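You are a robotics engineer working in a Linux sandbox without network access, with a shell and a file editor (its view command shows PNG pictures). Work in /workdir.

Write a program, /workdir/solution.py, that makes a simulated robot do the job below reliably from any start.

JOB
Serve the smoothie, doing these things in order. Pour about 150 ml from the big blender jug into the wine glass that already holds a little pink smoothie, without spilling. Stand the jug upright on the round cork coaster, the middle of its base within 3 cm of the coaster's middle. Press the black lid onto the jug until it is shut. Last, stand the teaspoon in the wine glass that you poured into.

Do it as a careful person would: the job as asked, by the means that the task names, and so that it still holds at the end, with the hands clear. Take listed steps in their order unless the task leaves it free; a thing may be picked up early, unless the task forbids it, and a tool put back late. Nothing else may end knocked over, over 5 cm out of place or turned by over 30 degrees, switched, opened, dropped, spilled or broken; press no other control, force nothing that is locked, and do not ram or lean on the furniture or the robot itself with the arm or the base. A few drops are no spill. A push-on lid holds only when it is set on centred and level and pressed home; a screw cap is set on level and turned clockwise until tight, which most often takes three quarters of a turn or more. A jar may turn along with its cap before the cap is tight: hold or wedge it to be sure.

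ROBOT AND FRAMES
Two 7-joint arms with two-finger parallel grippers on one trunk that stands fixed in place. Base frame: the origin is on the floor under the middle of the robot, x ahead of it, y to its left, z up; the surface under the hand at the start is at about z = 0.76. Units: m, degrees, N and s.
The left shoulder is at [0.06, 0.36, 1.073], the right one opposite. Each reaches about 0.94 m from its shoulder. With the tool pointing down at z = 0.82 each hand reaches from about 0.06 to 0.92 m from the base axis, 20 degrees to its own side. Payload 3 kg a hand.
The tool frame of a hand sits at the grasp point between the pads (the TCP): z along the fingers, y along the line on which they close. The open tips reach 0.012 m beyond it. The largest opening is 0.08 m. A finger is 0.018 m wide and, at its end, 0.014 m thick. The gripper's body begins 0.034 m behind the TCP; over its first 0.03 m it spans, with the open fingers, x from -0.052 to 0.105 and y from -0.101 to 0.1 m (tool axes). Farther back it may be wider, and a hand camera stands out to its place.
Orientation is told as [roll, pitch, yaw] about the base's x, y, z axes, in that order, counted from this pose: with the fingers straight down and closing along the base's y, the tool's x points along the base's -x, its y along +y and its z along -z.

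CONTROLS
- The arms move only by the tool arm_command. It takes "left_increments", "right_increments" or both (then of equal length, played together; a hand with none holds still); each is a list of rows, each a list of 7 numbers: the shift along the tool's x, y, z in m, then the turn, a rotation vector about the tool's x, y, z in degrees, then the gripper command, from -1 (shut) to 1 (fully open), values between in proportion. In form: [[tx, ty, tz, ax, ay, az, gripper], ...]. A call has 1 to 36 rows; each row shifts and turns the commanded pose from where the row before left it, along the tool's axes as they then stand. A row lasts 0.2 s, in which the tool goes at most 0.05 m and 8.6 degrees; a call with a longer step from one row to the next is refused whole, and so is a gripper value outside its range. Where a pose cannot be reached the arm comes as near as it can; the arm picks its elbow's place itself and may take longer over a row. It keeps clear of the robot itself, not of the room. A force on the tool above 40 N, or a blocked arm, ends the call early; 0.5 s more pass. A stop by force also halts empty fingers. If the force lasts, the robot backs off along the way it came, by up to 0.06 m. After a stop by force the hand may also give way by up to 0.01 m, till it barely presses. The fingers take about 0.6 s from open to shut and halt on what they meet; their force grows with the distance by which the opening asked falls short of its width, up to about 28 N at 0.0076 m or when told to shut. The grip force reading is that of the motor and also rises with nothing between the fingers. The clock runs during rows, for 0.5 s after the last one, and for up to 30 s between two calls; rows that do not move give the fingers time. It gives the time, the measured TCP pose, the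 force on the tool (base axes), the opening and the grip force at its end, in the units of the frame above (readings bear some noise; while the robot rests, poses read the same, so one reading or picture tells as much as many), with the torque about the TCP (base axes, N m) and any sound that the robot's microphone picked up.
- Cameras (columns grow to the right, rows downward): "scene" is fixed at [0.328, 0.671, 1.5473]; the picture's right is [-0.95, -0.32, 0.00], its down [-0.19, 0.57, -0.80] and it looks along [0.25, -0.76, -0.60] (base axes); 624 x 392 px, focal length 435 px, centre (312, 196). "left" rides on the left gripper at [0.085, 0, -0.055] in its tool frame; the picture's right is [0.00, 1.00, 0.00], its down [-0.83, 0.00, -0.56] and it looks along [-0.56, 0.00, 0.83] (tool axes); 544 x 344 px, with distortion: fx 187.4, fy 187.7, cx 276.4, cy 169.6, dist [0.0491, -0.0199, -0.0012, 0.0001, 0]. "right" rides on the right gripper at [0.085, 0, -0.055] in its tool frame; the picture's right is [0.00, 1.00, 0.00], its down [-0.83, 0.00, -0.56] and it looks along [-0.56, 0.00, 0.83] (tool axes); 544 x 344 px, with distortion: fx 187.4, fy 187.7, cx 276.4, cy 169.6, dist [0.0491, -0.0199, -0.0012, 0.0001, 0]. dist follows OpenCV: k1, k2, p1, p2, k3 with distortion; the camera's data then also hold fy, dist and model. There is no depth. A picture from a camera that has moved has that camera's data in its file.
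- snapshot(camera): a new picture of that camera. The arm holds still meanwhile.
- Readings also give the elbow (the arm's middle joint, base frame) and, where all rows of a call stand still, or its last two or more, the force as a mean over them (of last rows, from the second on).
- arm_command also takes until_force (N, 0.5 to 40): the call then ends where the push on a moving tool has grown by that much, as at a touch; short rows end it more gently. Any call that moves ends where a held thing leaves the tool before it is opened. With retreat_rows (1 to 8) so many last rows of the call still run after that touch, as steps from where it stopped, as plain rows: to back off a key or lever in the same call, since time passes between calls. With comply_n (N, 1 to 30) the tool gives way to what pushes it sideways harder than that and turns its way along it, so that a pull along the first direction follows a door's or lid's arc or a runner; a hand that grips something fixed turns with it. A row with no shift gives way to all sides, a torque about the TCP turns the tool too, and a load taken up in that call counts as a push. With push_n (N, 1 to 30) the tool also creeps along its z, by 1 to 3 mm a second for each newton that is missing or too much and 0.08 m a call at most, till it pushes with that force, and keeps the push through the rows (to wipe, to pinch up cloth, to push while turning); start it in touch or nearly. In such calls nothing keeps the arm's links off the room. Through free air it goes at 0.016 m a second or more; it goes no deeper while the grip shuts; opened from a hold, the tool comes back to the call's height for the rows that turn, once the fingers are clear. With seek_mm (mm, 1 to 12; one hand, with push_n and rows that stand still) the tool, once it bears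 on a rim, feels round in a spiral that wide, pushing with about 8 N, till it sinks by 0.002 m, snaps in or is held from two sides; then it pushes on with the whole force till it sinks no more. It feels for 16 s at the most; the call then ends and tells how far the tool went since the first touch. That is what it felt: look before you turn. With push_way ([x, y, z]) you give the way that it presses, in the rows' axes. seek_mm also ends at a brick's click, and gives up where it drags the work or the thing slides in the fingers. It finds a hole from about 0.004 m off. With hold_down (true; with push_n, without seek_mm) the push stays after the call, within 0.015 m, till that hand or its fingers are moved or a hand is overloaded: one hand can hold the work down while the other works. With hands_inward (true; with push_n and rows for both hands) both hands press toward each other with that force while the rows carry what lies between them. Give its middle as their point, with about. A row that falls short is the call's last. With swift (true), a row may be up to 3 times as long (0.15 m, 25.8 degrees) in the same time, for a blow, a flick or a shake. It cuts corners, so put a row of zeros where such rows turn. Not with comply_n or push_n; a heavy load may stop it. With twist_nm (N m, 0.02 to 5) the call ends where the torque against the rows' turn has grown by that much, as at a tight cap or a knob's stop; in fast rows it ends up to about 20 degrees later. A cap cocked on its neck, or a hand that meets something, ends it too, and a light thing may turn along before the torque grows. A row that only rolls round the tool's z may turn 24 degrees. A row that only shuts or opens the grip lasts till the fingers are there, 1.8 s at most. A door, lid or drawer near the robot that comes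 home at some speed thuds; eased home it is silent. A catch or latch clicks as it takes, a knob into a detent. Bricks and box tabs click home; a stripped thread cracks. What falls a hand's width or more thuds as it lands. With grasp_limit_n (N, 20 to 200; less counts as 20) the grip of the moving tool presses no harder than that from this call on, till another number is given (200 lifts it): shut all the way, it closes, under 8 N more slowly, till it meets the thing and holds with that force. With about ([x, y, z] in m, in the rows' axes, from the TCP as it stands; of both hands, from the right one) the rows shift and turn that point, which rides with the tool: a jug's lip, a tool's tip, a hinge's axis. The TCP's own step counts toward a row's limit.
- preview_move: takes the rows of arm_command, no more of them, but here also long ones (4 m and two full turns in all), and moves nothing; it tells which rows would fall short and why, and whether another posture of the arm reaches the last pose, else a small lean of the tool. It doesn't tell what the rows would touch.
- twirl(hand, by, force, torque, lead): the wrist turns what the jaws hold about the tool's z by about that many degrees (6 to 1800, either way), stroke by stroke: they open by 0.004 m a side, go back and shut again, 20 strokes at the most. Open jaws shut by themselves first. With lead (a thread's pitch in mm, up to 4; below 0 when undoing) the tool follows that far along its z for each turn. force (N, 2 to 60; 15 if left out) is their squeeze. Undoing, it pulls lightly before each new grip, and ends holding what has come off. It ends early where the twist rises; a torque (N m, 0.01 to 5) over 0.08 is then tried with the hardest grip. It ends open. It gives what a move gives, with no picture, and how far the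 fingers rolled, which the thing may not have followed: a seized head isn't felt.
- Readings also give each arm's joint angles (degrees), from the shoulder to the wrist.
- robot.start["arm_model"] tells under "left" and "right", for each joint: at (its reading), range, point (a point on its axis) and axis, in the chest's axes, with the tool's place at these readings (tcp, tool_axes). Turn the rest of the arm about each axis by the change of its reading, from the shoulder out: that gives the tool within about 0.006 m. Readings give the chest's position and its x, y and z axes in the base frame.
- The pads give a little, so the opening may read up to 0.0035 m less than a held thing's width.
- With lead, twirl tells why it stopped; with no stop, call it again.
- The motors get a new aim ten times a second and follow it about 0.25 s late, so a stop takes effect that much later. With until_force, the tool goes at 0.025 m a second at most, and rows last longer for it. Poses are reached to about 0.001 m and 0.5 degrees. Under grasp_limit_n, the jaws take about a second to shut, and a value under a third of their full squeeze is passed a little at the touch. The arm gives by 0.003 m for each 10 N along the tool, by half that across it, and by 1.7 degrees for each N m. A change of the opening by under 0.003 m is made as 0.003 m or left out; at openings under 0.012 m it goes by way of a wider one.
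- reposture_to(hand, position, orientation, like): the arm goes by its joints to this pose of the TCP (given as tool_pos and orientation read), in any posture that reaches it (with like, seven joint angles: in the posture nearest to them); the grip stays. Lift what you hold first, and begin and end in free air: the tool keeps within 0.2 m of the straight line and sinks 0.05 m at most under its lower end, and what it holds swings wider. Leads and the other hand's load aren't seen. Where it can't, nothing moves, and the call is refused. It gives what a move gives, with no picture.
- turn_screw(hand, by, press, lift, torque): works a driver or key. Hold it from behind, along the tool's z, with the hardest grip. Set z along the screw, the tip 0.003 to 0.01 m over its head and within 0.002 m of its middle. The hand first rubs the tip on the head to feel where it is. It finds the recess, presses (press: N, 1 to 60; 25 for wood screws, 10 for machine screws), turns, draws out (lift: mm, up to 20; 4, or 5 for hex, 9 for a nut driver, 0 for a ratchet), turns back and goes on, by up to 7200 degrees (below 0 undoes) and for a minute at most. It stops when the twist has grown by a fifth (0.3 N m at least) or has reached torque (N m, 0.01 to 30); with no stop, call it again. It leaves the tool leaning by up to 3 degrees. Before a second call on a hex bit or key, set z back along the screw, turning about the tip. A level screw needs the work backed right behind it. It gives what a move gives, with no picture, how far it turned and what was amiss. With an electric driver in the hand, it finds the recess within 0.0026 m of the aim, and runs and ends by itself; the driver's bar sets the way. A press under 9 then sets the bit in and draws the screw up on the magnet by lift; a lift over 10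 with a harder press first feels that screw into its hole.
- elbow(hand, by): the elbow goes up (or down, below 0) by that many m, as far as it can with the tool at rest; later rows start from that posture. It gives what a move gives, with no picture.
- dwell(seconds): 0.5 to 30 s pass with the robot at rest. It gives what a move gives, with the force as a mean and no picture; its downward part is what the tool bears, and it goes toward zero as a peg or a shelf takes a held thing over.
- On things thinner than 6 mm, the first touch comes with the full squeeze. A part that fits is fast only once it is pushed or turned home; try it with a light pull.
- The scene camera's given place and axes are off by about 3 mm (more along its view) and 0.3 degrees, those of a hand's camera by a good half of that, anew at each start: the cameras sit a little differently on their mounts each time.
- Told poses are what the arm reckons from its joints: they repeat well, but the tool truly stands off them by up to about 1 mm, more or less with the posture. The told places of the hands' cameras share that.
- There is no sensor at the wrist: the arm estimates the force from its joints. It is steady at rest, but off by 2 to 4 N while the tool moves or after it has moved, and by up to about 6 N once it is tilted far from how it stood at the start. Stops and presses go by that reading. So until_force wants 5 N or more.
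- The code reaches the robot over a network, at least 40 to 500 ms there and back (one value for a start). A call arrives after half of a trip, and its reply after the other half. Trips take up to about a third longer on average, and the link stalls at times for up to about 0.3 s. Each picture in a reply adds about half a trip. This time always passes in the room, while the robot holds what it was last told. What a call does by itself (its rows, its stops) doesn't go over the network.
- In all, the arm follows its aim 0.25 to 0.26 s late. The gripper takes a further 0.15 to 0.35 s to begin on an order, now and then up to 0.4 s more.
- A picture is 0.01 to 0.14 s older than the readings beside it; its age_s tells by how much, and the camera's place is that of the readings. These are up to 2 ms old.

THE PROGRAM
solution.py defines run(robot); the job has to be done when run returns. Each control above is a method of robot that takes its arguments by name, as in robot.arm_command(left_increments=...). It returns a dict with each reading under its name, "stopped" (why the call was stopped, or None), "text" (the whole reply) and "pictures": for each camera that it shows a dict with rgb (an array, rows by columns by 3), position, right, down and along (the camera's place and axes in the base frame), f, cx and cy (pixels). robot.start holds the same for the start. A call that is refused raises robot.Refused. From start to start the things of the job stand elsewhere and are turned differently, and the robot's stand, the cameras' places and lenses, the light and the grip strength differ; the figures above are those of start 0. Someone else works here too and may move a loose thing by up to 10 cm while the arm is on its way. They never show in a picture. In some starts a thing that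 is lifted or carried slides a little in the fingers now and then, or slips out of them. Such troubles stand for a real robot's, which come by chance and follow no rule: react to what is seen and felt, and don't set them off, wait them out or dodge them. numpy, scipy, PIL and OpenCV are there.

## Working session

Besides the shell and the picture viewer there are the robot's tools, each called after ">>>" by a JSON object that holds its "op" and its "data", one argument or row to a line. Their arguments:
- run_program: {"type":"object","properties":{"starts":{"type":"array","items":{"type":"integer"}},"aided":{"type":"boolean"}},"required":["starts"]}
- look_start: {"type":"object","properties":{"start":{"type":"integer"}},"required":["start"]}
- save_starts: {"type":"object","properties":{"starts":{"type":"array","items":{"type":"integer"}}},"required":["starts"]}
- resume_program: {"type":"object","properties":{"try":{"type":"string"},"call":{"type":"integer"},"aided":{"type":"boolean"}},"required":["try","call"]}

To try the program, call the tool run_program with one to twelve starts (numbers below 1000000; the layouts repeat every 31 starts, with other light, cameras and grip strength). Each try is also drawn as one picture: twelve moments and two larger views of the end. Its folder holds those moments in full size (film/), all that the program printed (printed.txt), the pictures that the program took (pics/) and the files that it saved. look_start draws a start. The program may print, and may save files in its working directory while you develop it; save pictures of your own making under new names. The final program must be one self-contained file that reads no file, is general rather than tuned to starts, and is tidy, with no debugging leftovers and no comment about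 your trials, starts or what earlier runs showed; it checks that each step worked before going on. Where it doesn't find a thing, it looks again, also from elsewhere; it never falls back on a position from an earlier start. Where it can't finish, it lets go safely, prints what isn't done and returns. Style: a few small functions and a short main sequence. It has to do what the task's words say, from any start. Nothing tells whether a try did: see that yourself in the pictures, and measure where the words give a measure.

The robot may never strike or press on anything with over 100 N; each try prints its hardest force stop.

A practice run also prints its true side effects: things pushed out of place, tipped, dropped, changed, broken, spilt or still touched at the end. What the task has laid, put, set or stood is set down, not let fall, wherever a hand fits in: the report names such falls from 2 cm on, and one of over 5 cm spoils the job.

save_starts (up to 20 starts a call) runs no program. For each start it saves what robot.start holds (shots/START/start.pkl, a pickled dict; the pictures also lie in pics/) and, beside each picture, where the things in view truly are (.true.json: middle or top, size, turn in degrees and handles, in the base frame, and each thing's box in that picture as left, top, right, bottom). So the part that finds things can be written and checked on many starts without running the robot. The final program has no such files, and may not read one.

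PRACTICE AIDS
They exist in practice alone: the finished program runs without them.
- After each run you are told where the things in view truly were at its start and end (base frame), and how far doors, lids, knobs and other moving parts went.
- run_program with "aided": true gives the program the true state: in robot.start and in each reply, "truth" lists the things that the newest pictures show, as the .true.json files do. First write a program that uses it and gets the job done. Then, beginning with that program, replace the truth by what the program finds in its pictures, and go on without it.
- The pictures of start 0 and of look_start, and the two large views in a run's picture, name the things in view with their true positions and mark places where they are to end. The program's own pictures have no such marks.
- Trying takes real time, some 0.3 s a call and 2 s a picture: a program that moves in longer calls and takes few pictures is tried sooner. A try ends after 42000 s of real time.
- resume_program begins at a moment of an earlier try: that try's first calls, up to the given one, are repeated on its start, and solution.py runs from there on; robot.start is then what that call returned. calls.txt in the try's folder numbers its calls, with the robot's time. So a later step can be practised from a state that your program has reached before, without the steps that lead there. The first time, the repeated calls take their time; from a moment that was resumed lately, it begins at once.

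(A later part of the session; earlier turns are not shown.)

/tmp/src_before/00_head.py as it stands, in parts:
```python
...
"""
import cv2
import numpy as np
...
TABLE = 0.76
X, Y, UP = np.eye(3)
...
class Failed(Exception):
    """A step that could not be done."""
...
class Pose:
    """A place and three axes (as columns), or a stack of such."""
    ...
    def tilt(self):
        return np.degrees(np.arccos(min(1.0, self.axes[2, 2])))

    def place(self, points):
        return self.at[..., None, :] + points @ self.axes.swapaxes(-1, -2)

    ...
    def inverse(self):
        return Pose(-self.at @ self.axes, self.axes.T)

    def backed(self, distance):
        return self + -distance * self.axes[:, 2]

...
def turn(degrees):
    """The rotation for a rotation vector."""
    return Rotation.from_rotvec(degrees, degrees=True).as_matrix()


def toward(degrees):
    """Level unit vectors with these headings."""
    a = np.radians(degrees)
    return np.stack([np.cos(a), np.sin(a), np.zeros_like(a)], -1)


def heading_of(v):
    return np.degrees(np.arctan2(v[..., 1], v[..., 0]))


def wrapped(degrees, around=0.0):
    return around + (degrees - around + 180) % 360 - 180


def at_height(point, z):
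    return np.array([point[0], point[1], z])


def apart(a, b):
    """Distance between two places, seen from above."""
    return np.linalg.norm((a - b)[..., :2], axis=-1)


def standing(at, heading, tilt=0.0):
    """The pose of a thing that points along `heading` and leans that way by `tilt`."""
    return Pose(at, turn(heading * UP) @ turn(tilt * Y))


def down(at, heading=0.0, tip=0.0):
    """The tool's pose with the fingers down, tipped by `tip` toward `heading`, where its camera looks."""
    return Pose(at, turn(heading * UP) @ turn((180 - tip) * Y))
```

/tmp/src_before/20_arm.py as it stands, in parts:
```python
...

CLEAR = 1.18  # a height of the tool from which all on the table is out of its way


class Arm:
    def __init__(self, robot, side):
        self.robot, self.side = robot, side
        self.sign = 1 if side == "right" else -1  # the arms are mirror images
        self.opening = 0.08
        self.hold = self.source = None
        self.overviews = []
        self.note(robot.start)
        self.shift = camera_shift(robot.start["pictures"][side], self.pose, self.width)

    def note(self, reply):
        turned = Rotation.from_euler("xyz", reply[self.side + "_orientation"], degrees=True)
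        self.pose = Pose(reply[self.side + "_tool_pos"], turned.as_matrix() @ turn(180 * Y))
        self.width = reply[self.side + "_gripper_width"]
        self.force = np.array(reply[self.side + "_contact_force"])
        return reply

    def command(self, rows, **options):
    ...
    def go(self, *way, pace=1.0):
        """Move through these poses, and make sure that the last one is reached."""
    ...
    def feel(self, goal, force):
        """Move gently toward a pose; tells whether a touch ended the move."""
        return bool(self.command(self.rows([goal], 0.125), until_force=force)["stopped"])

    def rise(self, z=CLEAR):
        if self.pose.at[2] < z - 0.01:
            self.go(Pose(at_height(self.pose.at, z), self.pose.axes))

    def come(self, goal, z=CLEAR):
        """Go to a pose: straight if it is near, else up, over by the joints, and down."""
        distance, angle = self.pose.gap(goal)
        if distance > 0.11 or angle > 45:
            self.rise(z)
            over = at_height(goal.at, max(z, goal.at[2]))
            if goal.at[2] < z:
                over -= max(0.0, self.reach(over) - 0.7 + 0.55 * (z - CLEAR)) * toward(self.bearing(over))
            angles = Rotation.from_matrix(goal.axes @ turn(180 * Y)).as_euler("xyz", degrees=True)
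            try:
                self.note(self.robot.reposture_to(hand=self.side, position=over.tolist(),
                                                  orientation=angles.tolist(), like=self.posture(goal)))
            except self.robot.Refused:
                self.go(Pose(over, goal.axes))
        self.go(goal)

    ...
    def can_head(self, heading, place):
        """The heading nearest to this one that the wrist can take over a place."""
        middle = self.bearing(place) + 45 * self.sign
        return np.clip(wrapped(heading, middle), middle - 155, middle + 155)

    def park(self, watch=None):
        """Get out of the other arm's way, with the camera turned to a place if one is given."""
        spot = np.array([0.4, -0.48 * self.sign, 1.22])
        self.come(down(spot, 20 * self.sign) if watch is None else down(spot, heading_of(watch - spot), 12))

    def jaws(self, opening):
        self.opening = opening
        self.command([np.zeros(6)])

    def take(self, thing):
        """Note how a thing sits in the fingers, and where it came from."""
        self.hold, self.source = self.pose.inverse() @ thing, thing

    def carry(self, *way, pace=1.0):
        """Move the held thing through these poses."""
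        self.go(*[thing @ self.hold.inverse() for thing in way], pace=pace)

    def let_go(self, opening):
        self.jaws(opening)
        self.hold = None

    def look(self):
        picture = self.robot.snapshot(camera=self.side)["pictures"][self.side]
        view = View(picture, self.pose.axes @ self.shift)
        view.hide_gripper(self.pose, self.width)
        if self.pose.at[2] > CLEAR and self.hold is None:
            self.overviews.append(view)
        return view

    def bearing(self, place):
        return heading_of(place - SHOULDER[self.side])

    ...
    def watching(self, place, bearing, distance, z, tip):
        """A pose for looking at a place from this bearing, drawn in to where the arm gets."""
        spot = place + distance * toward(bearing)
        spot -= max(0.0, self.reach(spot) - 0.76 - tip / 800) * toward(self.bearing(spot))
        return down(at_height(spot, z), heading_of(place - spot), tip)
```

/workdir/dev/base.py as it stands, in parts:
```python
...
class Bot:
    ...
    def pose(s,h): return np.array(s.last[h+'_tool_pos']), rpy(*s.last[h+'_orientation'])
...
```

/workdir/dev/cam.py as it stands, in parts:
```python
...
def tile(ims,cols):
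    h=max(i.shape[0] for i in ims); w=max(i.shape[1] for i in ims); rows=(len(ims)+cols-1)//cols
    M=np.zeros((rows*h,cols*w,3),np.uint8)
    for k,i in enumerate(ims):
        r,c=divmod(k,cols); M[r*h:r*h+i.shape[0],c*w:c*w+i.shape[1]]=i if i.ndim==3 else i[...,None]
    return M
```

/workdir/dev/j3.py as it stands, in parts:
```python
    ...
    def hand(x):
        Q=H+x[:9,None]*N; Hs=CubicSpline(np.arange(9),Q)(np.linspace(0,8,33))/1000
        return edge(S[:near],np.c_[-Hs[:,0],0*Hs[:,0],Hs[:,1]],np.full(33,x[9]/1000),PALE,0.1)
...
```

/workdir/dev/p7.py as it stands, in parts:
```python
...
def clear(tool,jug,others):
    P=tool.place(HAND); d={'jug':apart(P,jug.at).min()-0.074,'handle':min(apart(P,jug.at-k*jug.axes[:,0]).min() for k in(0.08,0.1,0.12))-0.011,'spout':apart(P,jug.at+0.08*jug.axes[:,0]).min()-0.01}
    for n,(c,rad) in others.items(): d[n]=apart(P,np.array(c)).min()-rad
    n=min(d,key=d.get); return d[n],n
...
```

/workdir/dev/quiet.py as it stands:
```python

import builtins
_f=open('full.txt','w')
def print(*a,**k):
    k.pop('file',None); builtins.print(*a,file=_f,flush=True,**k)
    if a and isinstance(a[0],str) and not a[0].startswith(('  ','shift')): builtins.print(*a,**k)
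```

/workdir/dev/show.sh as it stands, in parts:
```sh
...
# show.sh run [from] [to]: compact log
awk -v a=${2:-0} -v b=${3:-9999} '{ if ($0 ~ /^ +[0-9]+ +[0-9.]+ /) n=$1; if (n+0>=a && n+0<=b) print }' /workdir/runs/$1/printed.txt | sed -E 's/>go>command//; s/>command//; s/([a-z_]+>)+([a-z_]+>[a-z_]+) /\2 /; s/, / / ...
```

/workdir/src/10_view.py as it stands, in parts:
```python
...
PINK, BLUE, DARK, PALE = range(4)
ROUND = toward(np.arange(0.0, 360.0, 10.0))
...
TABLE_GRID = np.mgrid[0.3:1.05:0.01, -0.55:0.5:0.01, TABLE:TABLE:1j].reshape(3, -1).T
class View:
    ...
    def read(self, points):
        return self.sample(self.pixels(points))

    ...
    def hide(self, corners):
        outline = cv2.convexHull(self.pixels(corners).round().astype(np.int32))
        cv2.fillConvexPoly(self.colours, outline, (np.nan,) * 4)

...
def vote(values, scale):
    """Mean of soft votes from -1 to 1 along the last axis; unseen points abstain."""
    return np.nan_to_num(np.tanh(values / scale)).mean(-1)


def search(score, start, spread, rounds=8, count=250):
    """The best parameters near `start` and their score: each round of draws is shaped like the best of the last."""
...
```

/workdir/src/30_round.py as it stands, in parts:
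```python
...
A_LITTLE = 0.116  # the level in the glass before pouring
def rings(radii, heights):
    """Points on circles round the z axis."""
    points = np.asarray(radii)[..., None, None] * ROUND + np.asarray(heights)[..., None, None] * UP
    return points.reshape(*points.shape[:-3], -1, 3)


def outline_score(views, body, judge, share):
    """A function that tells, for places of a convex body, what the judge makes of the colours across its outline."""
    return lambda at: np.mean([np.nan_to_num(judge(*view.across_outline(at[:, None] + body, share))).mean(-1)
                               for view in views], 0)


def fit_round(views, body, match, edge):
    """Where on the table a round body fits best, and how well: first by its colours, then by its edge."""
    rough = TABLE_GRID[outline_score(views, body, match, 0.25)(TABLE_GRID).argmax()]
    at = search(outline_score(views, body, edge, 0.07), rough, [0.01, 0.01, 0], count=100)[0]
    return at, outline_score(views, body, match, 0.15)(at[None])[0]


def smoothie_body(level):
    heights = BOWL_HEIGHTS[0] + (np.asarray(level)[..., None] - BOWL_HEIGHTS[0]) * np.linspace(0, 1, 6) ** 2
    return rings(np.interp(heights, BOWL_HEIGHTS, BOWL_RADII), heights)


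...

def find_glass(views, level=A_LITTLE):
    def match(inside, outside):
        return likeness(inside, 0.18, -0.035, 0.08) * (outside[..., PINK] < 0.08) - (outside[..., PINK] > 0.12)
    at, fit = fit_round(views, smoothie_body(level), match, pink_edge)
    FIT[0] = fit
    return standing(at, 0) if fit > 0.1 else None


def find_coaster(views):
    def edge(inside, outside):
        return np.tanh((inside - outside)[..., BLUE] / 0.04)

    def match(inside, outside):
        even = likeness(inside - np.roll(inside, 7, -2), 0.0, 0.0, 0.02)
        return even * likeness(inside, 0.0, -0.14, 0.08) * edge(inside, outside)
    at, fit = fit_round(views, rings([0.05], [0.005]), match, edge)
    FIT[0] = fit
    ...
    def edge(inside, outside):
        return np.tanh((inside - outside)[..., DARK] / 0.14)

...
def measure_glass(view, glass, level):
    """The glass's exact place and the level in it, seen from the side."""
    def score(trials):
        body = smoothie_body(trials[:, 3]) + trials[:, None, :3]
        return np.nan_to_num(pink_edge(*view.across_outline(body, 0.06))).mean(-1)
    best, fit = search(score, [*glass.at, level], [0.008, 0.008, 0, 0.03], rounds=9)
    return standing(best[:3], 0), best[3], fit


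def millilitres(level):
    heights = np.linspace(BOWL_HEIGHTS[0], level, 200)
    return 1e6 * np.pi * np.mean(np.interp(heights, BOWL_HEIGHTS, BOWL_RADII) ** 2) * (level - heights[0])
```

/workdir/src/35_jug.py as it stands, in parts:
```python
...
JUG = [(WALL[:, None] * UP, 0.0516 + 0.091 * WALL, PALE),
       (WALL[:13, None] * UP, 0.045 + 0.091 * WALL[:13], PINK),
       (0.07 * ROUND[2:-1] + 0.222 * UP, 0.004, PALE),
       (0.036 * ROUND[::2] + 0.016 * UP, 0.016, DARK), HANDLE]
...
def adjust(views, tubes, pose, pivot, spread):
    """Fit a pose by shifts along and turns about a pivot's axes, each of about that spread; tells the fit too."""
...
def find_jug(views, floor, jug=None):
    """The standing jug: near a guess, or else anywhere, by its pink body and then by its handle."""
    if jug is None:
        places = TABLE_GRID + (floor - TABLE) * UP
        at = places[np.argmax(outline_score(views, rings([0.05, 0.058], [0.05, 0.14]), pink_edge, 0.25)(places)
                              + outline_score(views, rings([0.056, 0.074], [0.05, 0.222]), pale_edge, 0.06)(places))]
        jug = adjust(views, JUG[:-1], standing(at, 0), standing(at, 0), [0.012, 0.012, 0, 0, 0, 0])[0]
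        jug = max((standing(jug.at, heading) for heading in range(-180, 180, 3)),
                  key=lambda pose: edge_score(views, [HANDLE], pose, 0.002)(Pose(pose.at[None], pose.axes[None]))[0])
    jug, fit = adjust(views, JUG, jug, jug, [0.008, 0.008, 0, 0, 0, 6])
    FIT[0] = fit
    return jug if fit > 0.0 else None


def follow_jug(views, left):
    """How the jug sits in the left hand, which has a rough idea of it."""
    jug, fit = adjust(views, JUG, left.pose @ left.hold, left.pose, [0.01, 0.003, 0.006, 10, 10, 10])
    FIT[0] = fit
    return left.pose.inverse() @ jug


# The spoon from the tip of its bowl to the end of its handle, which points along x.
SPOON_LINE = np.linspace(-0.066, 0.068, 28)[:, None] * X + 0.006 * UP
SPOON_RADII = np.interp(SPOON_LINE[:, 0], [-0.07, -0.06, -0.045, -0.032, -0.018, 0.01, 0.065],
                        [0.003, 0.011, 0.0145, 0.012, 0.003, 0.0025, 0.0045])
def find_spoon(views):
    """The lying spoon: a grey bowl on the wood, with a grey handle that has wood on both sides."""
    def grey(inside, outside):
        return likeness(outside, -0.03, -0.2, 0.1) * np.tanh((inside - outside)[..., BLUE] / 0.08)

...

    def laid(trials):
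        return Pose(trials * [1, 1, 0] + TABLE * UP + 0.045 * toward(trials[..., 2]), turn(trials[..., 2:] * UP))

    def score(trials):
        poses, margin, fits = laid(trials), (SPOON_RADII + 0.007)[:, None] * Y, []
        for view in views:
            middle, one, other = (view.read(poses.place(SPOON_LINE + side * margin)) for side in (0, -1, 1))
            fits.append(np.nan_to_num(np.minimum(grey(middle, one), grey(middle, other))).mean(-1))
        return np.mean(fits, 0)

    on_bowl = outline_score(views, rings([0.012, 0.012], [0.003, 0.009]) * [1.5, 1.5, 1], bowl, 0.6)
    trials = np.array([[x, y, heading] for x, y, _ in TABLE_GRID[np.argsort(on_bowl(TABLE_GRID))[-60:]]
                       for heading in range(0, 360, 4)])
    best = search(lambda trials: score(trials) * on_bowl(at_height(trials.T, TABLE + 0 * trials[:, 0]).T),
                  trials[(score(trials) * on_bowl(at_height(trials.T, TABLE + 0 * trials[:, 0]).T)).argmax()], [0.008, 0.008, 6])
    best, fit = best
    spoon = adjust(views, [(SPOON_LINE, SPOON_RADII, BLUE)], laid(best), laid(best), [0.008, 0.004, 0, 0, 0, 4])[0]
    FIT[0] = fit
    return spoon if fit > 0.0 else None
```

```bash
cd /workdir && cp -r src dev/src_old && python3 - <<'E'
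import re
def sub(f,a,b):
    s=open(f).read(); assert s.count(a)==1,(f,a,s.count(a)); open(f,'w').write(s.replace(a,b))
f='src/20_arm.py'
sub(f,'''        self.hold = self.source = None
        self.overviews = []
''','''        self.hold = self.put_back = None
        self.heard, self.overviews = "", []
''')
sub(f,'''        self.force = np.array(reply[self.side + "_contact_force"])
        return reply
''','''        self.heard += reply.get("heard") or ""
        return reply

    @property
    def holding(self):
        return self.hold is not None and self.width > 0.002
''')
sub(f,'''    def rise(self, z=CLEAR):
        if self.pose.at[2] < z - 0.01:
            self.go(Pose(at_height(self.pose.at, z), self.pose.axes))
''','''    def aloft(self, pose, z):
        """A pose raised to at least this height, and drawn in to where the arm gets up there."""
        if pose.at[2] >= z:
            return pose
        beyond = max(0.0, self.reach(pose.at) - 0.7 + 0.55 * (z - CLEAR))
        return Pose(at_height(pose.at, z) - beyond * toward(self.bearing(pose.at)), pose.axes)

    def rise(self, z=CLEAR):
        if self.pose.at[2] < z - 0.01:
            self.go(self.aloft(self.pose, z))
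''')
sub(f,'''            over = at_height(goal.at, max(z, goal.at[2]))
            if goal.at[2] < z:
                over -= max(0.0, self.reach(over) - 0.7 + 0.55 * (z - CLEAR)) * toward(self.bearing(over))
''','''            over = self.aloft(goal, z)
''')
sub(f,'position=over.tolist(),','position=over.at.tolist(),')
sub(f,'self.go(Pose(over, goal.axes))','self.go(over)')
sub(f,'''    def take(self, thing):
        """Note how a thing sits in the fingers, and where it came from."""
        self.hold, self.source = self.pose.inverse() @ thing, thing
''','''    def take(self, thing, widths, put_back):
        """Shut the fingers on a thing; note how it sits in them, and how to get rid of it safely."""
        self.jaws(0)
        if not widths[0] < self.width < widths[1]:
            raise Failed(f"the {self.side} hand's fingers did not shut on what they should")
        self.hold, self.put_back = self.pose.inverse() @ thing, put_back
''')
sub(f,'''    def let_go(self, opening):
        self.jaws(opening)
        self.hold = None
''','''    def let_go(self, opening=0.06):
        """Open the fingers and draw them back."""
        self.jaws(opening)
        self.hold = None
        self.go(self.pose.backed(0.07), pace=0.5)

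    def lay_down(self, pose):
        """Bring what is held down from above, till it touches or the tool is at this pose, and let go."""
        self.come(pose + 0.05 * UP, CLEAR + 0.05)
        self.feel(pose, 6)
        self.let_go()
''')
sub(f,'''        return down(at_height(spot, z), heading_of(place - spot), tip)
''','''        return down(at_height(spot, z), heading_of(place - spot), tip)

    def roomiest(self, place, heading, slack, posts):
        """The pose over a place, within `slack` of a heading, that keeps the hand off posts (place, radius)."""
        headings = self.can_head(np.arange(0.0, 360.0, 3.0), place)
        skews = abs(wrapped(headings - heading))
        hands = down(place, headings[:, None]).place(HAND)
        room = np.min([apart(hands, at).min(1) - radius for at, radius in posts], 0)
        return down(place, headings[np.argmax(np.minimum(room, 0.03) - skews / 8000 - (skews > slack))])
''')
sub(f,'''CLEAR = 1.18  # a height of the tool from which all on the table is out of its way
''','''CLEAR = 1.18  # a height of the tool from which all on the table is out of its way
# The outline of a hand with its camera, seen along the fingers.
HAND = np.array([[x, y, 0] for x, half in ((-0.052, 0.03), (-0.035, 0.101), (0.035, 0.101), (0.07, 0.025), (0.105, 0.025))
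                 for y in np.linspace(-half, half, 9)])
''')
f='src/30_round.py'
sub(f,'''    at, fit = fit_round(views, smoothie_body(level), match, pink_edge)
    FIT[0] = fit
    return standing(at, 0) if fit > 0.1 else None
''','''    at, fit = fit_round(views, smoothie_body(level), match, pink_edge)
    return believed(standing(at, 0), fit, 0.33)
''')
sub(f,'''    FIT[0] = fit
    return standing(at + 0.006 * UP, 0) if fit > 0.1 else None
''','''    return believed(standing(at + 0.006 * UP, 0), fit, 0.27)
''')
sub(f,'''    FIT[0] = fit
    return standing(at, 0) if fit > 0.1 else None


FIT=[0]
''','''    return believed(standing(at, 0), fit, 0.3)


def find_glassware(view, place):
    """The clear glasses round a place: a tumbler by its dark rim, an empty wine glass by its pale bowl."""
    places = place + np.mgrid[-0.17:0.17:0.004, -0.17:0.17:0.004, 0:0:1j].reshape(3, -1).T
    inside, rim, outside = (view.read(places[:, None] + rings([r], [0.15]))[..., DARK] for r in (0.024, 0.031, 0.038))
    tumbler = vote(rim - np.maximum(inside, outside), 0.03)
    bowl = outline_score([view], smoothie_body(0.2), blue_edge, 0.12)(places)
    return [places[fit.argmax()] for fit, least in ((tumbler, 0.3), (bowl, 0.7)) if fit.max() > least]
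''')
sub(f,'''def find_glass(views, level=A_LITTLE):''','''def blue_edge(inside, outside):
    return np.tanh((inside - outside)[..., BLUE] / 0.04)


def believed(pose, fit, least):
    return pose if fit > least else None


def find_glass(views, level):''')
sub(f,'''    def edge(inside, outside):
        return np.tanh((inside - outside)[..., BLUE] / 0.04)

    def match(inside, outside):
        even''','''    def match(inside, outside):
        even''')
sub(f,'''0.08) * edge(inside, outside)
    at, fit = fit_round(views, rings([0.05], [0.005]), match, edge)''','''0.08) * blue_edge(inside, outside)
    at, fit = fit_round(views, rings([0.05], [0.005]), match, blue_edge)''')
sub(f,'''    """The glass's exact place and the level in it, seen from the side."""''','''    """The glass's exact place and the level in it, seen from the side; None if it isn't about there."""''')
sub(f,'''    return standing(best[:3], 0), best[3], fit
''','''    return believed((standing(best[:3], 0), best[3]), fit, 0.25)
''')
f='src/35_jug.py'
sub(f,'''    jug, fit = adjust(views, JUG, jug, jug, [0.008, 0.008, 0, 0, 0, 6])
    FIT[0] = fit
    return jug if fit > 0.0 else None
''','''    return believed(*adjust(views, JUG, jug, jug, [0.008, 0.008, 0, 0, 0, 6]), 0.5 if len(views) == 1 else 0.2)
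''')
sub(f,'''    jug, fit = adjust(views, JUG, left.pose @ left.hold, left.pose, [0.01, 0.003, 0.006, 10, 10, 10])
    FIT[0] = fit
    return left.pose.inverse() @ jug
''','''    jug = adjust(views, JUG, left.pose @ left.hold, left.pose, [0.01, 0.003, 0.006, 10, 10, 10])[0]
    return left.pose.inverse() @ jug
''')
s=open(f).read(); s=s[:s.index('    def laid(trials):')]+'''    def laid(trials):
        """The poses for trials that give the place of the bowl and the heading."""
        return Pose(trials * [1, 1, 0] + TABLE * UP + 0.045 * toward(trials[..., 2]), turn(trials[..., 2:] * UP))

    def score(trials):
        poses, margin, fits = laid(trials), (SPOON_RADII + 0.007)[:, None] * Y, []
        for view in views:
            middle, one, other = (view.read(poses.place(SPOON_LINE + side * margin)) for side in (0, -1, 1))
            fits.append(np.nan_to_num(np.minimum(grey(middle, one), grey(middle, other))).mean(-1))
        return np.mean(fits, 0) * on_bowl(trials * [1, 1, 0] + TABLE * UP)

    on_bowl = outline_score(views, rings([0.012, 0.012], [0.003, 0.009]) * [1.5, 1.5, 1], bowl, 0.6)
    trials = np.array([[x, y, heading] for x, y, _ in TABLE_GRID[np.argsort(on_bowl(TABLE_GRID))[-60:]]
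                       for heading in range(0, 360, 4)])
    best, fit = search(score, trials[score(trials).argmax()], [0.008, 0.008, 6])
    spoon = adjust(views, [(SPOON_LINE, SPOON_RADII, BLUE)], laid(best), laid(best), [0.008, 0.004, 0, 0, 0, 4])[0]
    return believed(spoon, fit, 0.28)
'''
s=s.replace('[:, None] * X + 0.006 * UP','[:, None] * X + 0.008 * UP')
open(f,'w').write(s)
E
cat > src/40_steps.py <<'E'


# ---------------------------------------------------------------- looking around

# x, y, z and heading for the left hand, and mirrored for the right: all out of the other arm's way
LOOKOUTS = [(0.34, 0.38, 1.32, -10), (0.62, 0.42, 1.25, -70), (0.3, 0.5, 1.2, -40), (0.5, 0.55, 1.3, -50)]


class Job:
    """The arms, and what is known so far."""

    def __init__(self, robot):
        self.arms = self.left, self.right = Arm(robot, "left"), Arm(robot, "right")
        self.jug = None  # where the jug stands, or last stood
        self.aloft = False  # whether the left hand has the jug
        self.level, self.wanted = A_LITTLE, None  # the height of the smoothie in the glass, and the ml to be in it

    def find_glass(self, views):
        """Find the glass, with the jug masked, which is just as pink."""
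        jug = self.left.pose @ self.left.hold if self.aloft else self.jug
        for view in views:
            view.hide(jug.place(rings([0.055, 0.075], [0.0, 0.225])))
        return find_glass(views, self.level)

    def jug_posts(self):
        return [(self.jug.at, 0.066), (self.jug.at - 0.11 * self.jug.axes[:, 0], 0.022)]


def locate(arm, finder, name):
    """Find a thing with this hand's camera: from where it is, else from other places."""
    thing = finder([arm.look()])
    for x, y, z, heading in LOOKOUTS:
        if thing is None:
            arm.come(down([x, -arm.sign * y, z], -arm.sign * heading))
            thing = finder([arm.look()])
    if thing is None:
        raise Failed(f"the {name} was not found")
    return thing


def close_in(arm, finder, name, approach, thing=None):
    """Approach a thing and look again, till it is still as it was last seen."""
    thing = thing or locate(arm, finder, name)
    for _ in range(5):
        approach(thing)
        there, before, thing = arm.pose, thing, locate(arm, finder, name)
        distance, angle = before.gap(thing)
        if distance < 0.015 and angle < 10 and apart(there.at, arm.pose.at) < 0.01:
            return thing
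    raise Failed(f"the {name} was never seen twice in one place")


def survey(left, right):
    """Look down on the middle of the table, to learn where there is room."""
    right.look()
    right.park()
    for spot in ([0.48, 0.14, 1.3], [0.67, 0.1, 1.21]):
        left.come(down(spot, -10))
        left.look()


# ---------------------------------------------------------------- handling the jug

def side_grip(roll, skew):
    return Pose([-0.119, 0.003, 0.145], turn(-skew * UP) @ turn(-roll * Y) @ np.c_[UP, X, Y])


# Grips on the handle, in the jug's frame. The jug is too heavy to stay upright in a plain PINCH, which
# holds it only when tipped, near its balance; rolled fingers JAM the handle and carry it upright.
TOP_GRIP, PINCH, JAM = down([-0.1, 0, 0.2]), side_grip(5, 19), side_grip(40, 16)
LIP, TOE = np.array([0.069, 0, 0.225]), np.array([0.047, 0, 0])
BALANCE = 55  # the tilt at which the pinched jug leaves the table
CARRY = 0.995  # height of the jug's foot on its way
# Points that the jug needs free to stand and to tip over its toe.
SWEEP = np.r_[0.035 * ROUND[::6], [[x, y, z] for x in np.linspace(0.12, 0.24, 5)
                                   for y in np.linspace(-0.06, 0.06, 5) for z in (0.55 * x + 0.01, 0.18)]]


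def handy(left, place, share=0.0):
    """A heading for the spout that suits the left arm at this place; shares of -1 and 1 are its limits."""
    reach = left.reach(place)
    middle = left.bearing(place) + np.interp(reach, [0.4, 0.6, 0.8], [25, -8, -35])
    return middle + share * np.interp(reach, [0.63, 0.8], [25, 8])


def leaning(stand, tilt):
    """The jug's pose when it is tipped over its toe from a standing pose."""
    axes = stand.axes @ turn(tilt * Y)
    return Pose(stand.at + (stand.axes - axes) @ TOE, axes)


def tipping_place(left, right, known, glass):
    """Where the jug has room to tip: if it may be, at the first of the places known to be free."""
    places = np.r_[known, np.mgrid[0.42:0.68:0.02, -0.16:0.2:0.02, TABLE:TABLE:1j].reshape(3, -1).T]
    places, shares = np.repeat(places, 9, 0), np.tile(np.linspace(-1, 1, 9), len(places))
    stands = Pose(places, turn(handy(left, places, shares)[:, None] * UP))
    points = stands.place(SWEEP)
    room = np.max([view.room(points) for view in left.overviews + right.overviews], 0)
    room[apart(points, known[0]) < 0.045] = 1
    room = np.min([room, apart(points, glass.at) - 0.05, points[..., 1] + 0.26], (0, 2))
    away = apart(places, known[0])
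    best = np.argmax(np.minimum(room, 0.025) - 0.003 * shares ** 2 - 0.007 * (away > 0) - 0.005 * away)
    print("PLACE", places[best], shares[best], room[best].round(3), room[:9].max().round(3))  # DEBUG
    return Pose(stands.at[best], stands.axes[best])


def over_handle(right, jug):
    grip = jug @ TOP_GRIP
    return down(grip.at + 0.1 * UP, right.can_head(jug.heading, grip.at))


def inspect_jug(job):
    """Find the standing jug's pose from close above."""
    left, right = job.arms
    floor = job.jug.at[2] if job.jug else TABLE
    left.park()
    job.jug = close_in(right, lambda views: find_jug(views, floor), "jug",
                       lambda jug: right.come(over_handle(right, jug)), job.jug)


def turn_jug(job):
    """Turn the jug where it stands, by the top of its handle, till the left hand can take it."""
    left, right = job.arms
    for _ in range(4):
        jug, wanted = job.jug, handy(left, job.jug.at)
        if handy(left, jug.at, -1.2) < jug.heading < handy(left, jug.at, 1.2):
            return
        hover = over_handle(right, jug)
        wanted = right.can_head(wanted, (standing(jug.at, wanted) @ TOP_GRIP).at)
        right.jaws(0.066)
        right.come(hover)
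        if not right.feel(hover + -0.1 * UP, 8):
            right.jaws(0)
            if right.width > 0.012:
                headings = np.linspace(right.can_head(jug.heading, hover.at), wanted, 36)
                right.go(*[standing(jug.at, heading) @ TOP_GRIP for heading in headings])
                job.jug = standing(jug.at, wanted)
        right.let_go(0.066)
        inspect_jug(job)
    raise Failed("the jug could not be turned")


def grasp_jug(job, grip, tilt):
    """Shut the left hand on the handle of the standing jug, for carrying it at this tilt."""
    def put_back():
        carry_over(left, job.jug, tilt)
        set_down(job, job.jug, tilt)

    left, right = job.arms
    for _ in range(4):
        turn_jug(job)
        right.park(job.jug.at)
        left.jaws(0.06)
        left.come((job.jug @ grip).backed(0.07))
        seen = find_jug([left.look(), right.look()], job.jug.at[2], job.jug)
        if seen is not None and apart(seen.at, job.jug.at) < 0.02:
            left.go((seen @ grip).backed(0.05))
            if not left.feel(seen @ grip, 10):
                with suppress(Failed):
                    left.take(seen, (0.015, 0.05), put_back)
                    job.jug, job.aloft = seen, True
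                    return
            left.let_go()
        inspect_jug(job)
    raise Failed("the jug's handle could not be grasped")


def see_held_jug(left, right):
    """Measure how the jug now hangs in the left hand."""
    left.hold = follow_jug([left.look(), right.look()], left)


def carry_over(left, stand, tilt):
    """Raise the jug, and take it to high above a standing pose."""
    held = left.pose @ left.hold
    above = leaning(Pose(at_height(stand.at, CARRY), stand.axes), tilt)
    left.carry(Pose(at_height(held.at, max(held.at[2], above.at[2])), held.axes), above, pace=0.6)


def lower_over(job, stand, tilt, height):
    see_held_jug(*job.arms)
    job.left.carry(leaning(stand + height * UP, tilt), pace=0.5)


def set_down(job, stand, tilt):
    """Lower the jug till its toe touches, right it, and let go."""
    left, right = job.arms
    right.park(stand.at)
    if (left.pose @ left.hold).at[2] > TABLE + 0.18:
        lower_over(job, stand, tilt, 0.09)
    lower_over(job, stand, tilt, 0.015)
    if not left.feel(left.pose + -0.04 * UP, 7):
        raise Failed("the jug did not touch down")
    if tilt:
        gap = (left.pose @ left.hold).place(TOE[None])[0, 2] - stand.at[2]
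        left.carry(*[leaning(stand + s * gap * UP, s * tilt) for s in np.linspace(1, 0, 13)[1:]], pace=0.5)
    job.jug, job.aloft = stand, False
    left.let_go()


def pick_up_upright(job):
    left, right = job.arms
    grasp_jug(job, JAM, 0)
    left.go(left.pose + 0.03 * UP, pace=0.15)
    see_held_jug(left, right)
    left.carry(Pose(at_height(job.jug.at, CARRY), job.jug.axes), pace=0.5)
    see_held_jug(left, right)


def pick_up_tipped(job):
    """Move the jug to where it has room, tip it over its toe till it hangs in balance, and lift it."""
    left, right = job.arms
    inspect_jug(job)
    for _ in range(3):
        pick_up_upright(job)
        stand = tipping_place(left, right, [job.jug.at], locate(right, job.find_glass, "glass"))
        carry_over(left, stand, 0)
        set_down(job, stand, 0)
        grasp_jug(job, PINCH, BALANCE)
        if apart(job.jug.at, stand.at) < 0.02:
            left.carry(*[leaning(job.jug, tilt) for tilt in np.linspace(0, BALANCE, 13)[1:]], pace=0.5)
            return carry_over(left, job.jug, BALANCE)
        job.aloft = False
        left.let_go()
    raise Failed("the jug did not stay where it was put")


def land_by_coaster(job, tilt):
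    """Set the held jug down on the coaster or, if it is tipped and lacks room there, elsewhere."""
    def approach(coaster):
        nonlocal stand
        stand = standing(coaster.at, handy(left, coaster.at))
        if tilt:
            stand = tipping_place(left, right, [coaster.at, job.jug.at], glass)
        carry_over(left, stand, tilt)
        right.park(coaster.at)

    left, right = job.arms
    right.park(job.jug.at)
    carry_over(left, job.jug, tilt)
    stand, glass = None, locate(right, job.find_glass, "glass")
    for _ in range(3):
        coaster = close_in(right, find_coaster, "coaster", approach)
        lower_over(job, stand, tilt, 0.09)
        if apart((find_coaster([right.look()]) or coaster).at, coaster.at) < 0.015:
            set_down(job, stand, tilt)
            return coaster
    raise Failed("the coaster would not stay in one place")


def stand_jug(job):
    """Land the jug, and carry it upright till it stands in the middle of the coaster."""
    if job.aloft:
        coaster = land_by_coaster(job, BALANCE)
    else:
        coaster = None
    for _ in range(3):
        inspect_jug(job)
        coaster = find_coaster([job.right.look()]) or coaster
        print("JUG OFF COASTER", coaster and job.jug.at - coaster.at)  # DEBUG
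        if coaster and apart(job.jug.at, coaster.at) < 0.018:
            return
        pick_up_upright(job)
        coaster = land_by_coaster(job, 0)
    raise Failed("the jug would not stand on the coaster")


# ---------------------------------------------------------------- pouring

SERVING = 150  # ml
# The lip holds the smoothie back, and then lets it go in a gush that only tipping back cuts off.
GUSH = 40  # ml a second
DASH = 7  # degrees of tipping back


def spouting(glass, heading, tilt):
    """The jug's pose with its lip just over the glass."""
    axes = standing(glass.at, heading, tilt).axes
    lip = glass.at - 0.012 * toward(heading) + (0.222 + 0.001 * max(0.0, 70 - tilt)) * UP
    return Pose(lip - axes @ LIP, axes)


def pouring_heading(left, glass):
    return left.bearing(glass.at) + np.interp(left.reach(glass.at), [0.87, 0.96], [-14, -28])


def dash(left, shift, further, seconds):
    """Shift the jug, tip it about its lip, wait, and tip it back to `further` degrees beyond where it was."""
    steps = [0] + [(DASH + further) / 4] * 4 + [0] * round(seconds / 0.2) + [-DASH / 2] * 2 + [0] * 2
    rows = np.c_[np.zeros((len(steps), 3)), np.outer(steps, left.hold.axes[:, 1])]
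    rows[0, :3] = shift @ left.pose.axes
    if stopped := left.command(rows, about=left.hold.place(LIP[None])[0].tolist())["stopped"]:
        raise Failed(f"the pouring hand was {stopped}")


def pour_dashes(job, glass, heading):
    """Pour in dashes, each a little steeper and too short to overshoot, for as long as the glass is there."""
    left, right = job.arms
    for _ in range(24):
        views = [left.look(), right.look()]
        left.hold = follow_jug(views, left)
        if not (seen := measure_glass(views[1], glass, job.level)):
            return
        glass, job.level = seen
        job.wanted = job.wanted or millilitres(job.level) + SERVING
        held, missing = left.pose @ left.hold, job.wanted - millilitres(job.level)
        miss = (spouting(glass, heading, held.tilt).place(LIP[None]) - held.place(LIP[None]))[0]
        print("POUR tilt %.1f missing %.0f miss" % (held.tilt, missing), (miss * 1000).round())  # DEBUG
        if missing < 10 or held.tilt > 90:
            return
        if np.linalg.norm(miss) > 0.018:
            left.carry(spouting(glass, heading, held.tilt), pace=0.3)
        else:
            dash(left, 0.7 * miss, np.clip(missing / 25, 2, 4), np.clip(missing / GUSH - 0.5, 0, 2))


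def pour(job):
    def approach(glass):
        heading = pouring_heading(left, glass)
        right.park(glass.at)
        left.carry(spouting(glass, heading, 58) + 0.11 * UP, pace=0.6)
        right.come(right.watching(glass.at, heading - 62, 0.21, 1.09, 50))

    left, right = job.arms
    if not job.jug:
        survey(left, right)
    pick_up_tipped(job)
    for _ in range(3):
        glass = close_in(right, job.find_glass, "glass", approach)
        heading = pouring_heading(left, glass)
        for height in (0.04, 0.0):
            see_held_jug(left, right)
            left.carry(spouting(glass, heading, 60) + height * UP, pace=0.5)
        pour_dashes(job, glass, heading)
        left.carry(spouting(glass, heading, 60), spouting(glass, heading, 58) + 0.02 * UP, pace=0.5)
        if job.wanted and millilitres(job.level) > job.wanted - 20:
            return
    raise Failed("too little came out of the jug")


# ---------------------------------------------------------------- the lid

KNOB = 0.035  # height of the grip on the knob over the lid's foot
ON_RIM, SUNK = 0.258, 0.252  # that grip's height over the jug's foot when the lid is caught on the rim, and when it is in
PROBES = np.r_[np.zeros((1, 3)), 0.005 * ROUND[::6], 0.01 * ROUND[::3]]


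def take_lid(job):
    def approach(lid):
        left.rise(1.06)
        left.come(left.roomiest(lid.at + 0.13 * UP, 0, 90, job.jug_posts() + [(glass.at, 0.04)]))

    left = job.left
    glass = locate(left, job.find_glass, "glass")
    left.jaws(0.08)
    lid = close_in(left, find_lid, "lid", approach)
    grip = Pose(lid.at + KNOB * UP, left.pose.axes)
    left.go(grip + 0.08 * UP)
    if left.feel(grip, 8):
        raise Failed("the hand met something on its way to the lid's knob")
    left.take(lid, (0.034, 0.044), lambda: left.lay_down(grip))
    left.rise(1.1)


def shut_jug(job):
    """Set the lid on the jug, feel for the place where it sinks in, and press till it snaps."""
    def approach(jug):
        left.go(Pose(at_height(jug.at, 1.1), left.pose.axes), Pose(jug.at + (ON_RIM + 0.04) * UP, left.pose.axes))

    left, right = job.arms
    left.park()
    right.come(right.watching(job.jug.at, -100, 0.24, 1.14, 25))
    take_lid(job)
    jug = close_in(right, lambda views: find_jug(views, job.jug.at[2]), "jug", approach, job.jug)
    for probe in PROBES:
        over = Pose(jug.at + probe + (ON_RIM + 0.01) * UP, left.pose.axes)
        left.go(left.aloft(left.pose, over.at[2]), over)
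        left.heard = ""
        left.feel(over + -0.03 * UP, 6)
        print("LID touch", (probe * 1000).round(), (left.pose.at - jug.at)[2].round(4))  # DEBUG
        if not left.holding:
            raise Failed("the lid left the fingers")
        if left.pose.at[2] < jug.at[2] + SUNK:
            left.command([np.zeros(6)] * 15, push_n=30)
            print("LID pressed", (left.pose.at - jug.at).round(4), left.heard)  # DEBUG
            if "snap" in left.heard:
                left.let_go(0.08)
                return left.park()
    raise Failed("the lid did not snap shut")


# ---------------------------------------------------------------- the spoon

HANDOVER = down([0.52, 0, 1.15], 80, 50)
SPOON_END = np.array([-0.053, 0, 0.011])  # where the left hand takes over, in the right hand's frame
SPOON_REACH = 0.128  # from there to the tip of the bowl
LEAN = 10  # degrees off the upright at which the spoon goes into the glass


def take_spoon(job):
    def grip_for(spoon):
        return right.roomiest(spoon.place(np.array([[0.005, 0, 0.0135]]))[0], spoon.heading, 48, posts)

    def approach(spoon):
        posts.extend((at, 0.036) for at in find_glassware(right.overviews[-1], spoon.at))
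        right.rise(1.0)
        right.come(grip_for(spoon) + 0.21 * UP)
        if right.feel(grip_for(spoon) + 0.1 * UP, 6):
            raise Failed("the hand met something on its way to the spoon")

    right, posts = job.right, job.jug_posts()
    right.park()
    right.jaws(0.05)
    spoon = close_in(right, find_spoon, "spoon", approach)
    grip = Pose(grip_for(spoon).at, right.pose.axes)
    print("SPOON skew", round(wrapped(grip.heading - spoon.heading)), [p[0].round(3) for p in posts[2:]])  # DEBUG
    right.go(grip + 0.09 * UP)
    if right.feel(grip, 7) and right.pose.at[2] > grip.at[2] + 0.004:
        raise Failed("the hand met something on its way to the spoon")
    right.take(spoon, (0.003, 0.012), lambda: right.lay_down(grip))
    return spoon


def hand_over_spoon(left, right, spoon, tip):
    """Pass the spoon to the left hand, so that it hangs nearly upright when that hand is tipped by `tip`."""
    end = down(HANDOVER.place(SPOON_END[None])[0], 80, 50 - 90 - tip + LEAN)
    right.come(HANDOVER)
    left.jaws(0.04)
    left.come(end.backed(0.06))
    left.go(end, pace=0.4)
    left.take(spoon, (0.005, 0.014), lambda: left.lay_down(down(at_height(HANDOVER.at, TABLE + 0.05), -90, 40)))
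    right.let_go(0.048)
    left.go(left.pose + [0, 0.15, 0.06])
    right.park()


def stand_spoon(job):
    def dipped(glass, height):
        """The left hand's pose with the spoon's tip at this height, in line with the glass."""
        heading = left.bearing(glass.at)
        along = down(glass.at, heading, LEAN).axes[:, 2]
        return down(glass.at + height * UP - SPOON_REACH * along, heading + 180, -tip)

    def approach(glass):
        left.come(dipped(glass, 0.3), 1.25)
        left.go(dipped(glass, 0.24), pace=0.5)

    left, right = job.arms
    left.park()
    glass = locate(left, job.find_glass, "glass")
    tip = np.interp(left.reach(glass.at), [0.8, 0.96], [10, 55])
    hand_over_spoon(left, right, take_spoon(job), tip)
    glass = close_in(left, job.find_glass, "glass", approach, glass)
    left.go(dipped(glass, 0.22), dipped(glass, 0.125), pace=0.3)
    left.feel(dipped(glass, 0.1), 5)
    left.let_go(0.04)
    left.park()
    locate(left, job.find_glass, "glass")
    if find_spoon([left.look()]) or find_spoon([right.look()]):
        raise Failed("the spoon lies on the table")


# ---------------------------------------------------------------- the job

STEPS = [(pour, "pouring 150 ml into the glass"), (stand_jug, "standing the jug on the coaster"),
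         (shut_jug, "pressing the lid on"), (stand_spoon, "standing the spoon in the glass")]


def recover(job):
    """Put back what the hands still hold, and get them clear."""
    for arm in sorted(job.arms, key=lambda arm: arm.holding):
        with suppress(Failed, arm.robot.Refused):
            if arm.holding:
                arm.put_back()
            elif arm.pose.at[2] < CLEAR - 0.01 or arm.width < 0.03:
                arm.let_go()
            arm.park()
    job.aloft = job.aloft and job.left.holding


def attempt(step, job):
    for _ in range(3):
        try:
            step(job)
            return True
        except (Failed, job.left.robot.Refused) as trouble:
            print(f"Trouble: {trouble}.")
            recover(job)
    return False


def run(robot):
    job = Job(robot)
    for done, (step, _) in enumerate(STEPS):
        if not attempt(step, job):
            print("Not done: " + "; ".join(name for _, name in STEPS[done:]) + ".")
            return
    print("The smoothie is served.")
E
sed -i 's/^import cv2/from contextlib import suppress\n\nimport cv2/' src/00_head.py
cat >> dev/log.py <<'E'
FIT=[0]
def believed(pose,fit,least):
    FIT[0]=fit; name=sys._getframe(1).f_code.co_name; p=pose[0] if isinstance(pose,tuple) else pose
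    print('      %s fit %.2f'%(name,fit),'' if fit>least else 'NO',p.at.round(3),'%.0f'%p.heading)
    return pose if fit>least else None
E
cat > dev/x8.py <<'E'

def _run(robot):
    job=Job(robot); inspect_jug(job); job.right.park()
    print('lid',attempt(shut_jug,job)); print('spoon',attempt(stand_spoon,job))
E
cat > dev/peek.py <<'E'

_take=Arm.take; _let=Arm.let_go
def _take2(s,*a):
    _take(s,*a)
    if sys._getframe(1).f_code.co_name=='hand_over_spoon': ARMS['right'].look(); s.look()
Arm.take=_take2
def _let2(s,*a):
    if sys._getframe(1).f_code.co_name=='stand_spoon': s.look()
    _let(s,*a)
Arm.let_go=_let2
E
./mk.sh dev/log.py dev/quiet.py dev/peek.py dev/x8.py; sed -i 's#/printed.txt#/full.txt#' dev/show.sh
```

```text
(no output)
```

>>> {"op": "run_program", "data": {
  "starts": [6,21],
  "aided": true
}}

```text
start 6: the program ran to its end; ended at 172 s after 90 calls; force stops 0; side effects: none; picture: runs/031_start6/film.png
truly, at the start (base frame, m): blender jug middle [0.553, -0.198, 0.873], turned 90.0 degrees; wine glass middle [0.733, 0.152, 0.86], turned 22.0 degrees; coaster middle [0.429, 0.062, 0.763], turned -70.0 degrees; teaspoon middle [0.562, -0.4, 0.767], turned -107.0 degrees; wine glass middle [0.675, -0.295, 0.86], turned -90.0 degrees
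truly, at the end (base frame, m): blender jug middle [0.553, -0.198, 0.873], turned 90.0 degrees; wine glass middle [0.733, 0.152, 0.86], turned 22.0 degrees; coaster middle [0.429, 0.062, 0.763], turned -70.0 degrees; teaspoon middle [0.72, 0.159, 0.923], turned -28.0 degrees; paper straw middle [0.745, 0.385, 0.868], turned 145.0 degrees; paper straw middle [0.752, 0.391, 0.868], turned 134.0 degrees; blender lid middle [0.553, -0.175, 0.994], turned -90.0 degrees; paper straw middle [0.772, 0.336, 0.868], turned -84.0 degrees; paper straw middle [0.792, 0.387, 0.868], turned 48.0 degrees; paper straw middle [0.798, 0.376, 0.868], turned 15.0 degrees; paper straw middle [0.785, 0.34, 0.868], turned -50.0 degrees; paper straw middle [0.792, 0.346, 0.868], turned -37.0 degrees; paper straw middle [0.8, 0.362, 0.868], turned -14.0 degrees; paper straw middle [0.797, 0.353, 0.868], turned -26.0 degrees
truly, parts that move: blender speed dial turns from 0 (shut) to 90 (open) degrees: 0 at the start, 0 to 0 on the way, 0 at the end; blender pulse button slides from 0 (shut) to 3 (open) mm: -0 at the start, -0 to -0 on the way, -0 at the end
LID touch [0. 0. 0.] 0.2476
LID pressed [-0.0001 -0.002   0.2451] snap
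lid True
SPOON skew -33 [array([ 0.672, -0.395,  0.76 ]), array([ 0.58 , -0.539,  0.76 ])]
Trouble: the right hand's fingers did not shut on what they should.
SPOON skew -11 [array([ 0.672, -0.395,  0.76 ]), array([ 0.58 , -0.539,  0.76 ])]
spoon True

start 21: the program ran to its end; ended at 156 s after 78 calls; force stops 0; side effects: none; picture: runs/031_start21/film.png
truly, at the start (base frame, m): blender jug middle [0.62, -0.081, 0.873], turned 90.0 degrees; wine glass middle [0.919, 0.254, 0.86], turned 26.0 degrees; coaster middle [0.646, 0.132, 0.763], turned 166.0 degrees; teaspoon middle [0.559, -0.289, 0.767], turned 69.0 degrees; wine glass middle [0.725, -0.245, 0.86], turned -90.0 degrees; tall glass middle [0.72, -0.345, 0.835], turned -90.0 degrees
truly, at the end (base frame, m): blender jug middle [0.62, -0.081, 0.873], turned 90.0 degrees; wine glass middle [0.919, 0.254, 0.86], turned 26.0 degrees; coaster middle [0.646, 0.132, 0.763], turned 166.0 degrees; teaspoon middle [0.605, -0.282, 0.767], turned 98.0 degrees
LID touch [0. 0. 0.] 0.2479
LID pressed [ 0.0013 -0.0024  0.2449] snap
lid True
SPOON skew 28 [array([ 0.722, -0.341,  0.76 ])]
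Trouble: the right hand's fingers did not shut on what they should.
SPOON skew 34 [array([ 0.722, -0.343,  0.76 ])]
Trouble: the right hand's fingers did not shut on what they should.
SPOON skew 22 [array([ 0.721, -0.342,  0.76 ])]
Trouble: the right hand's fingers did not shut on what they should.
spoon False
```

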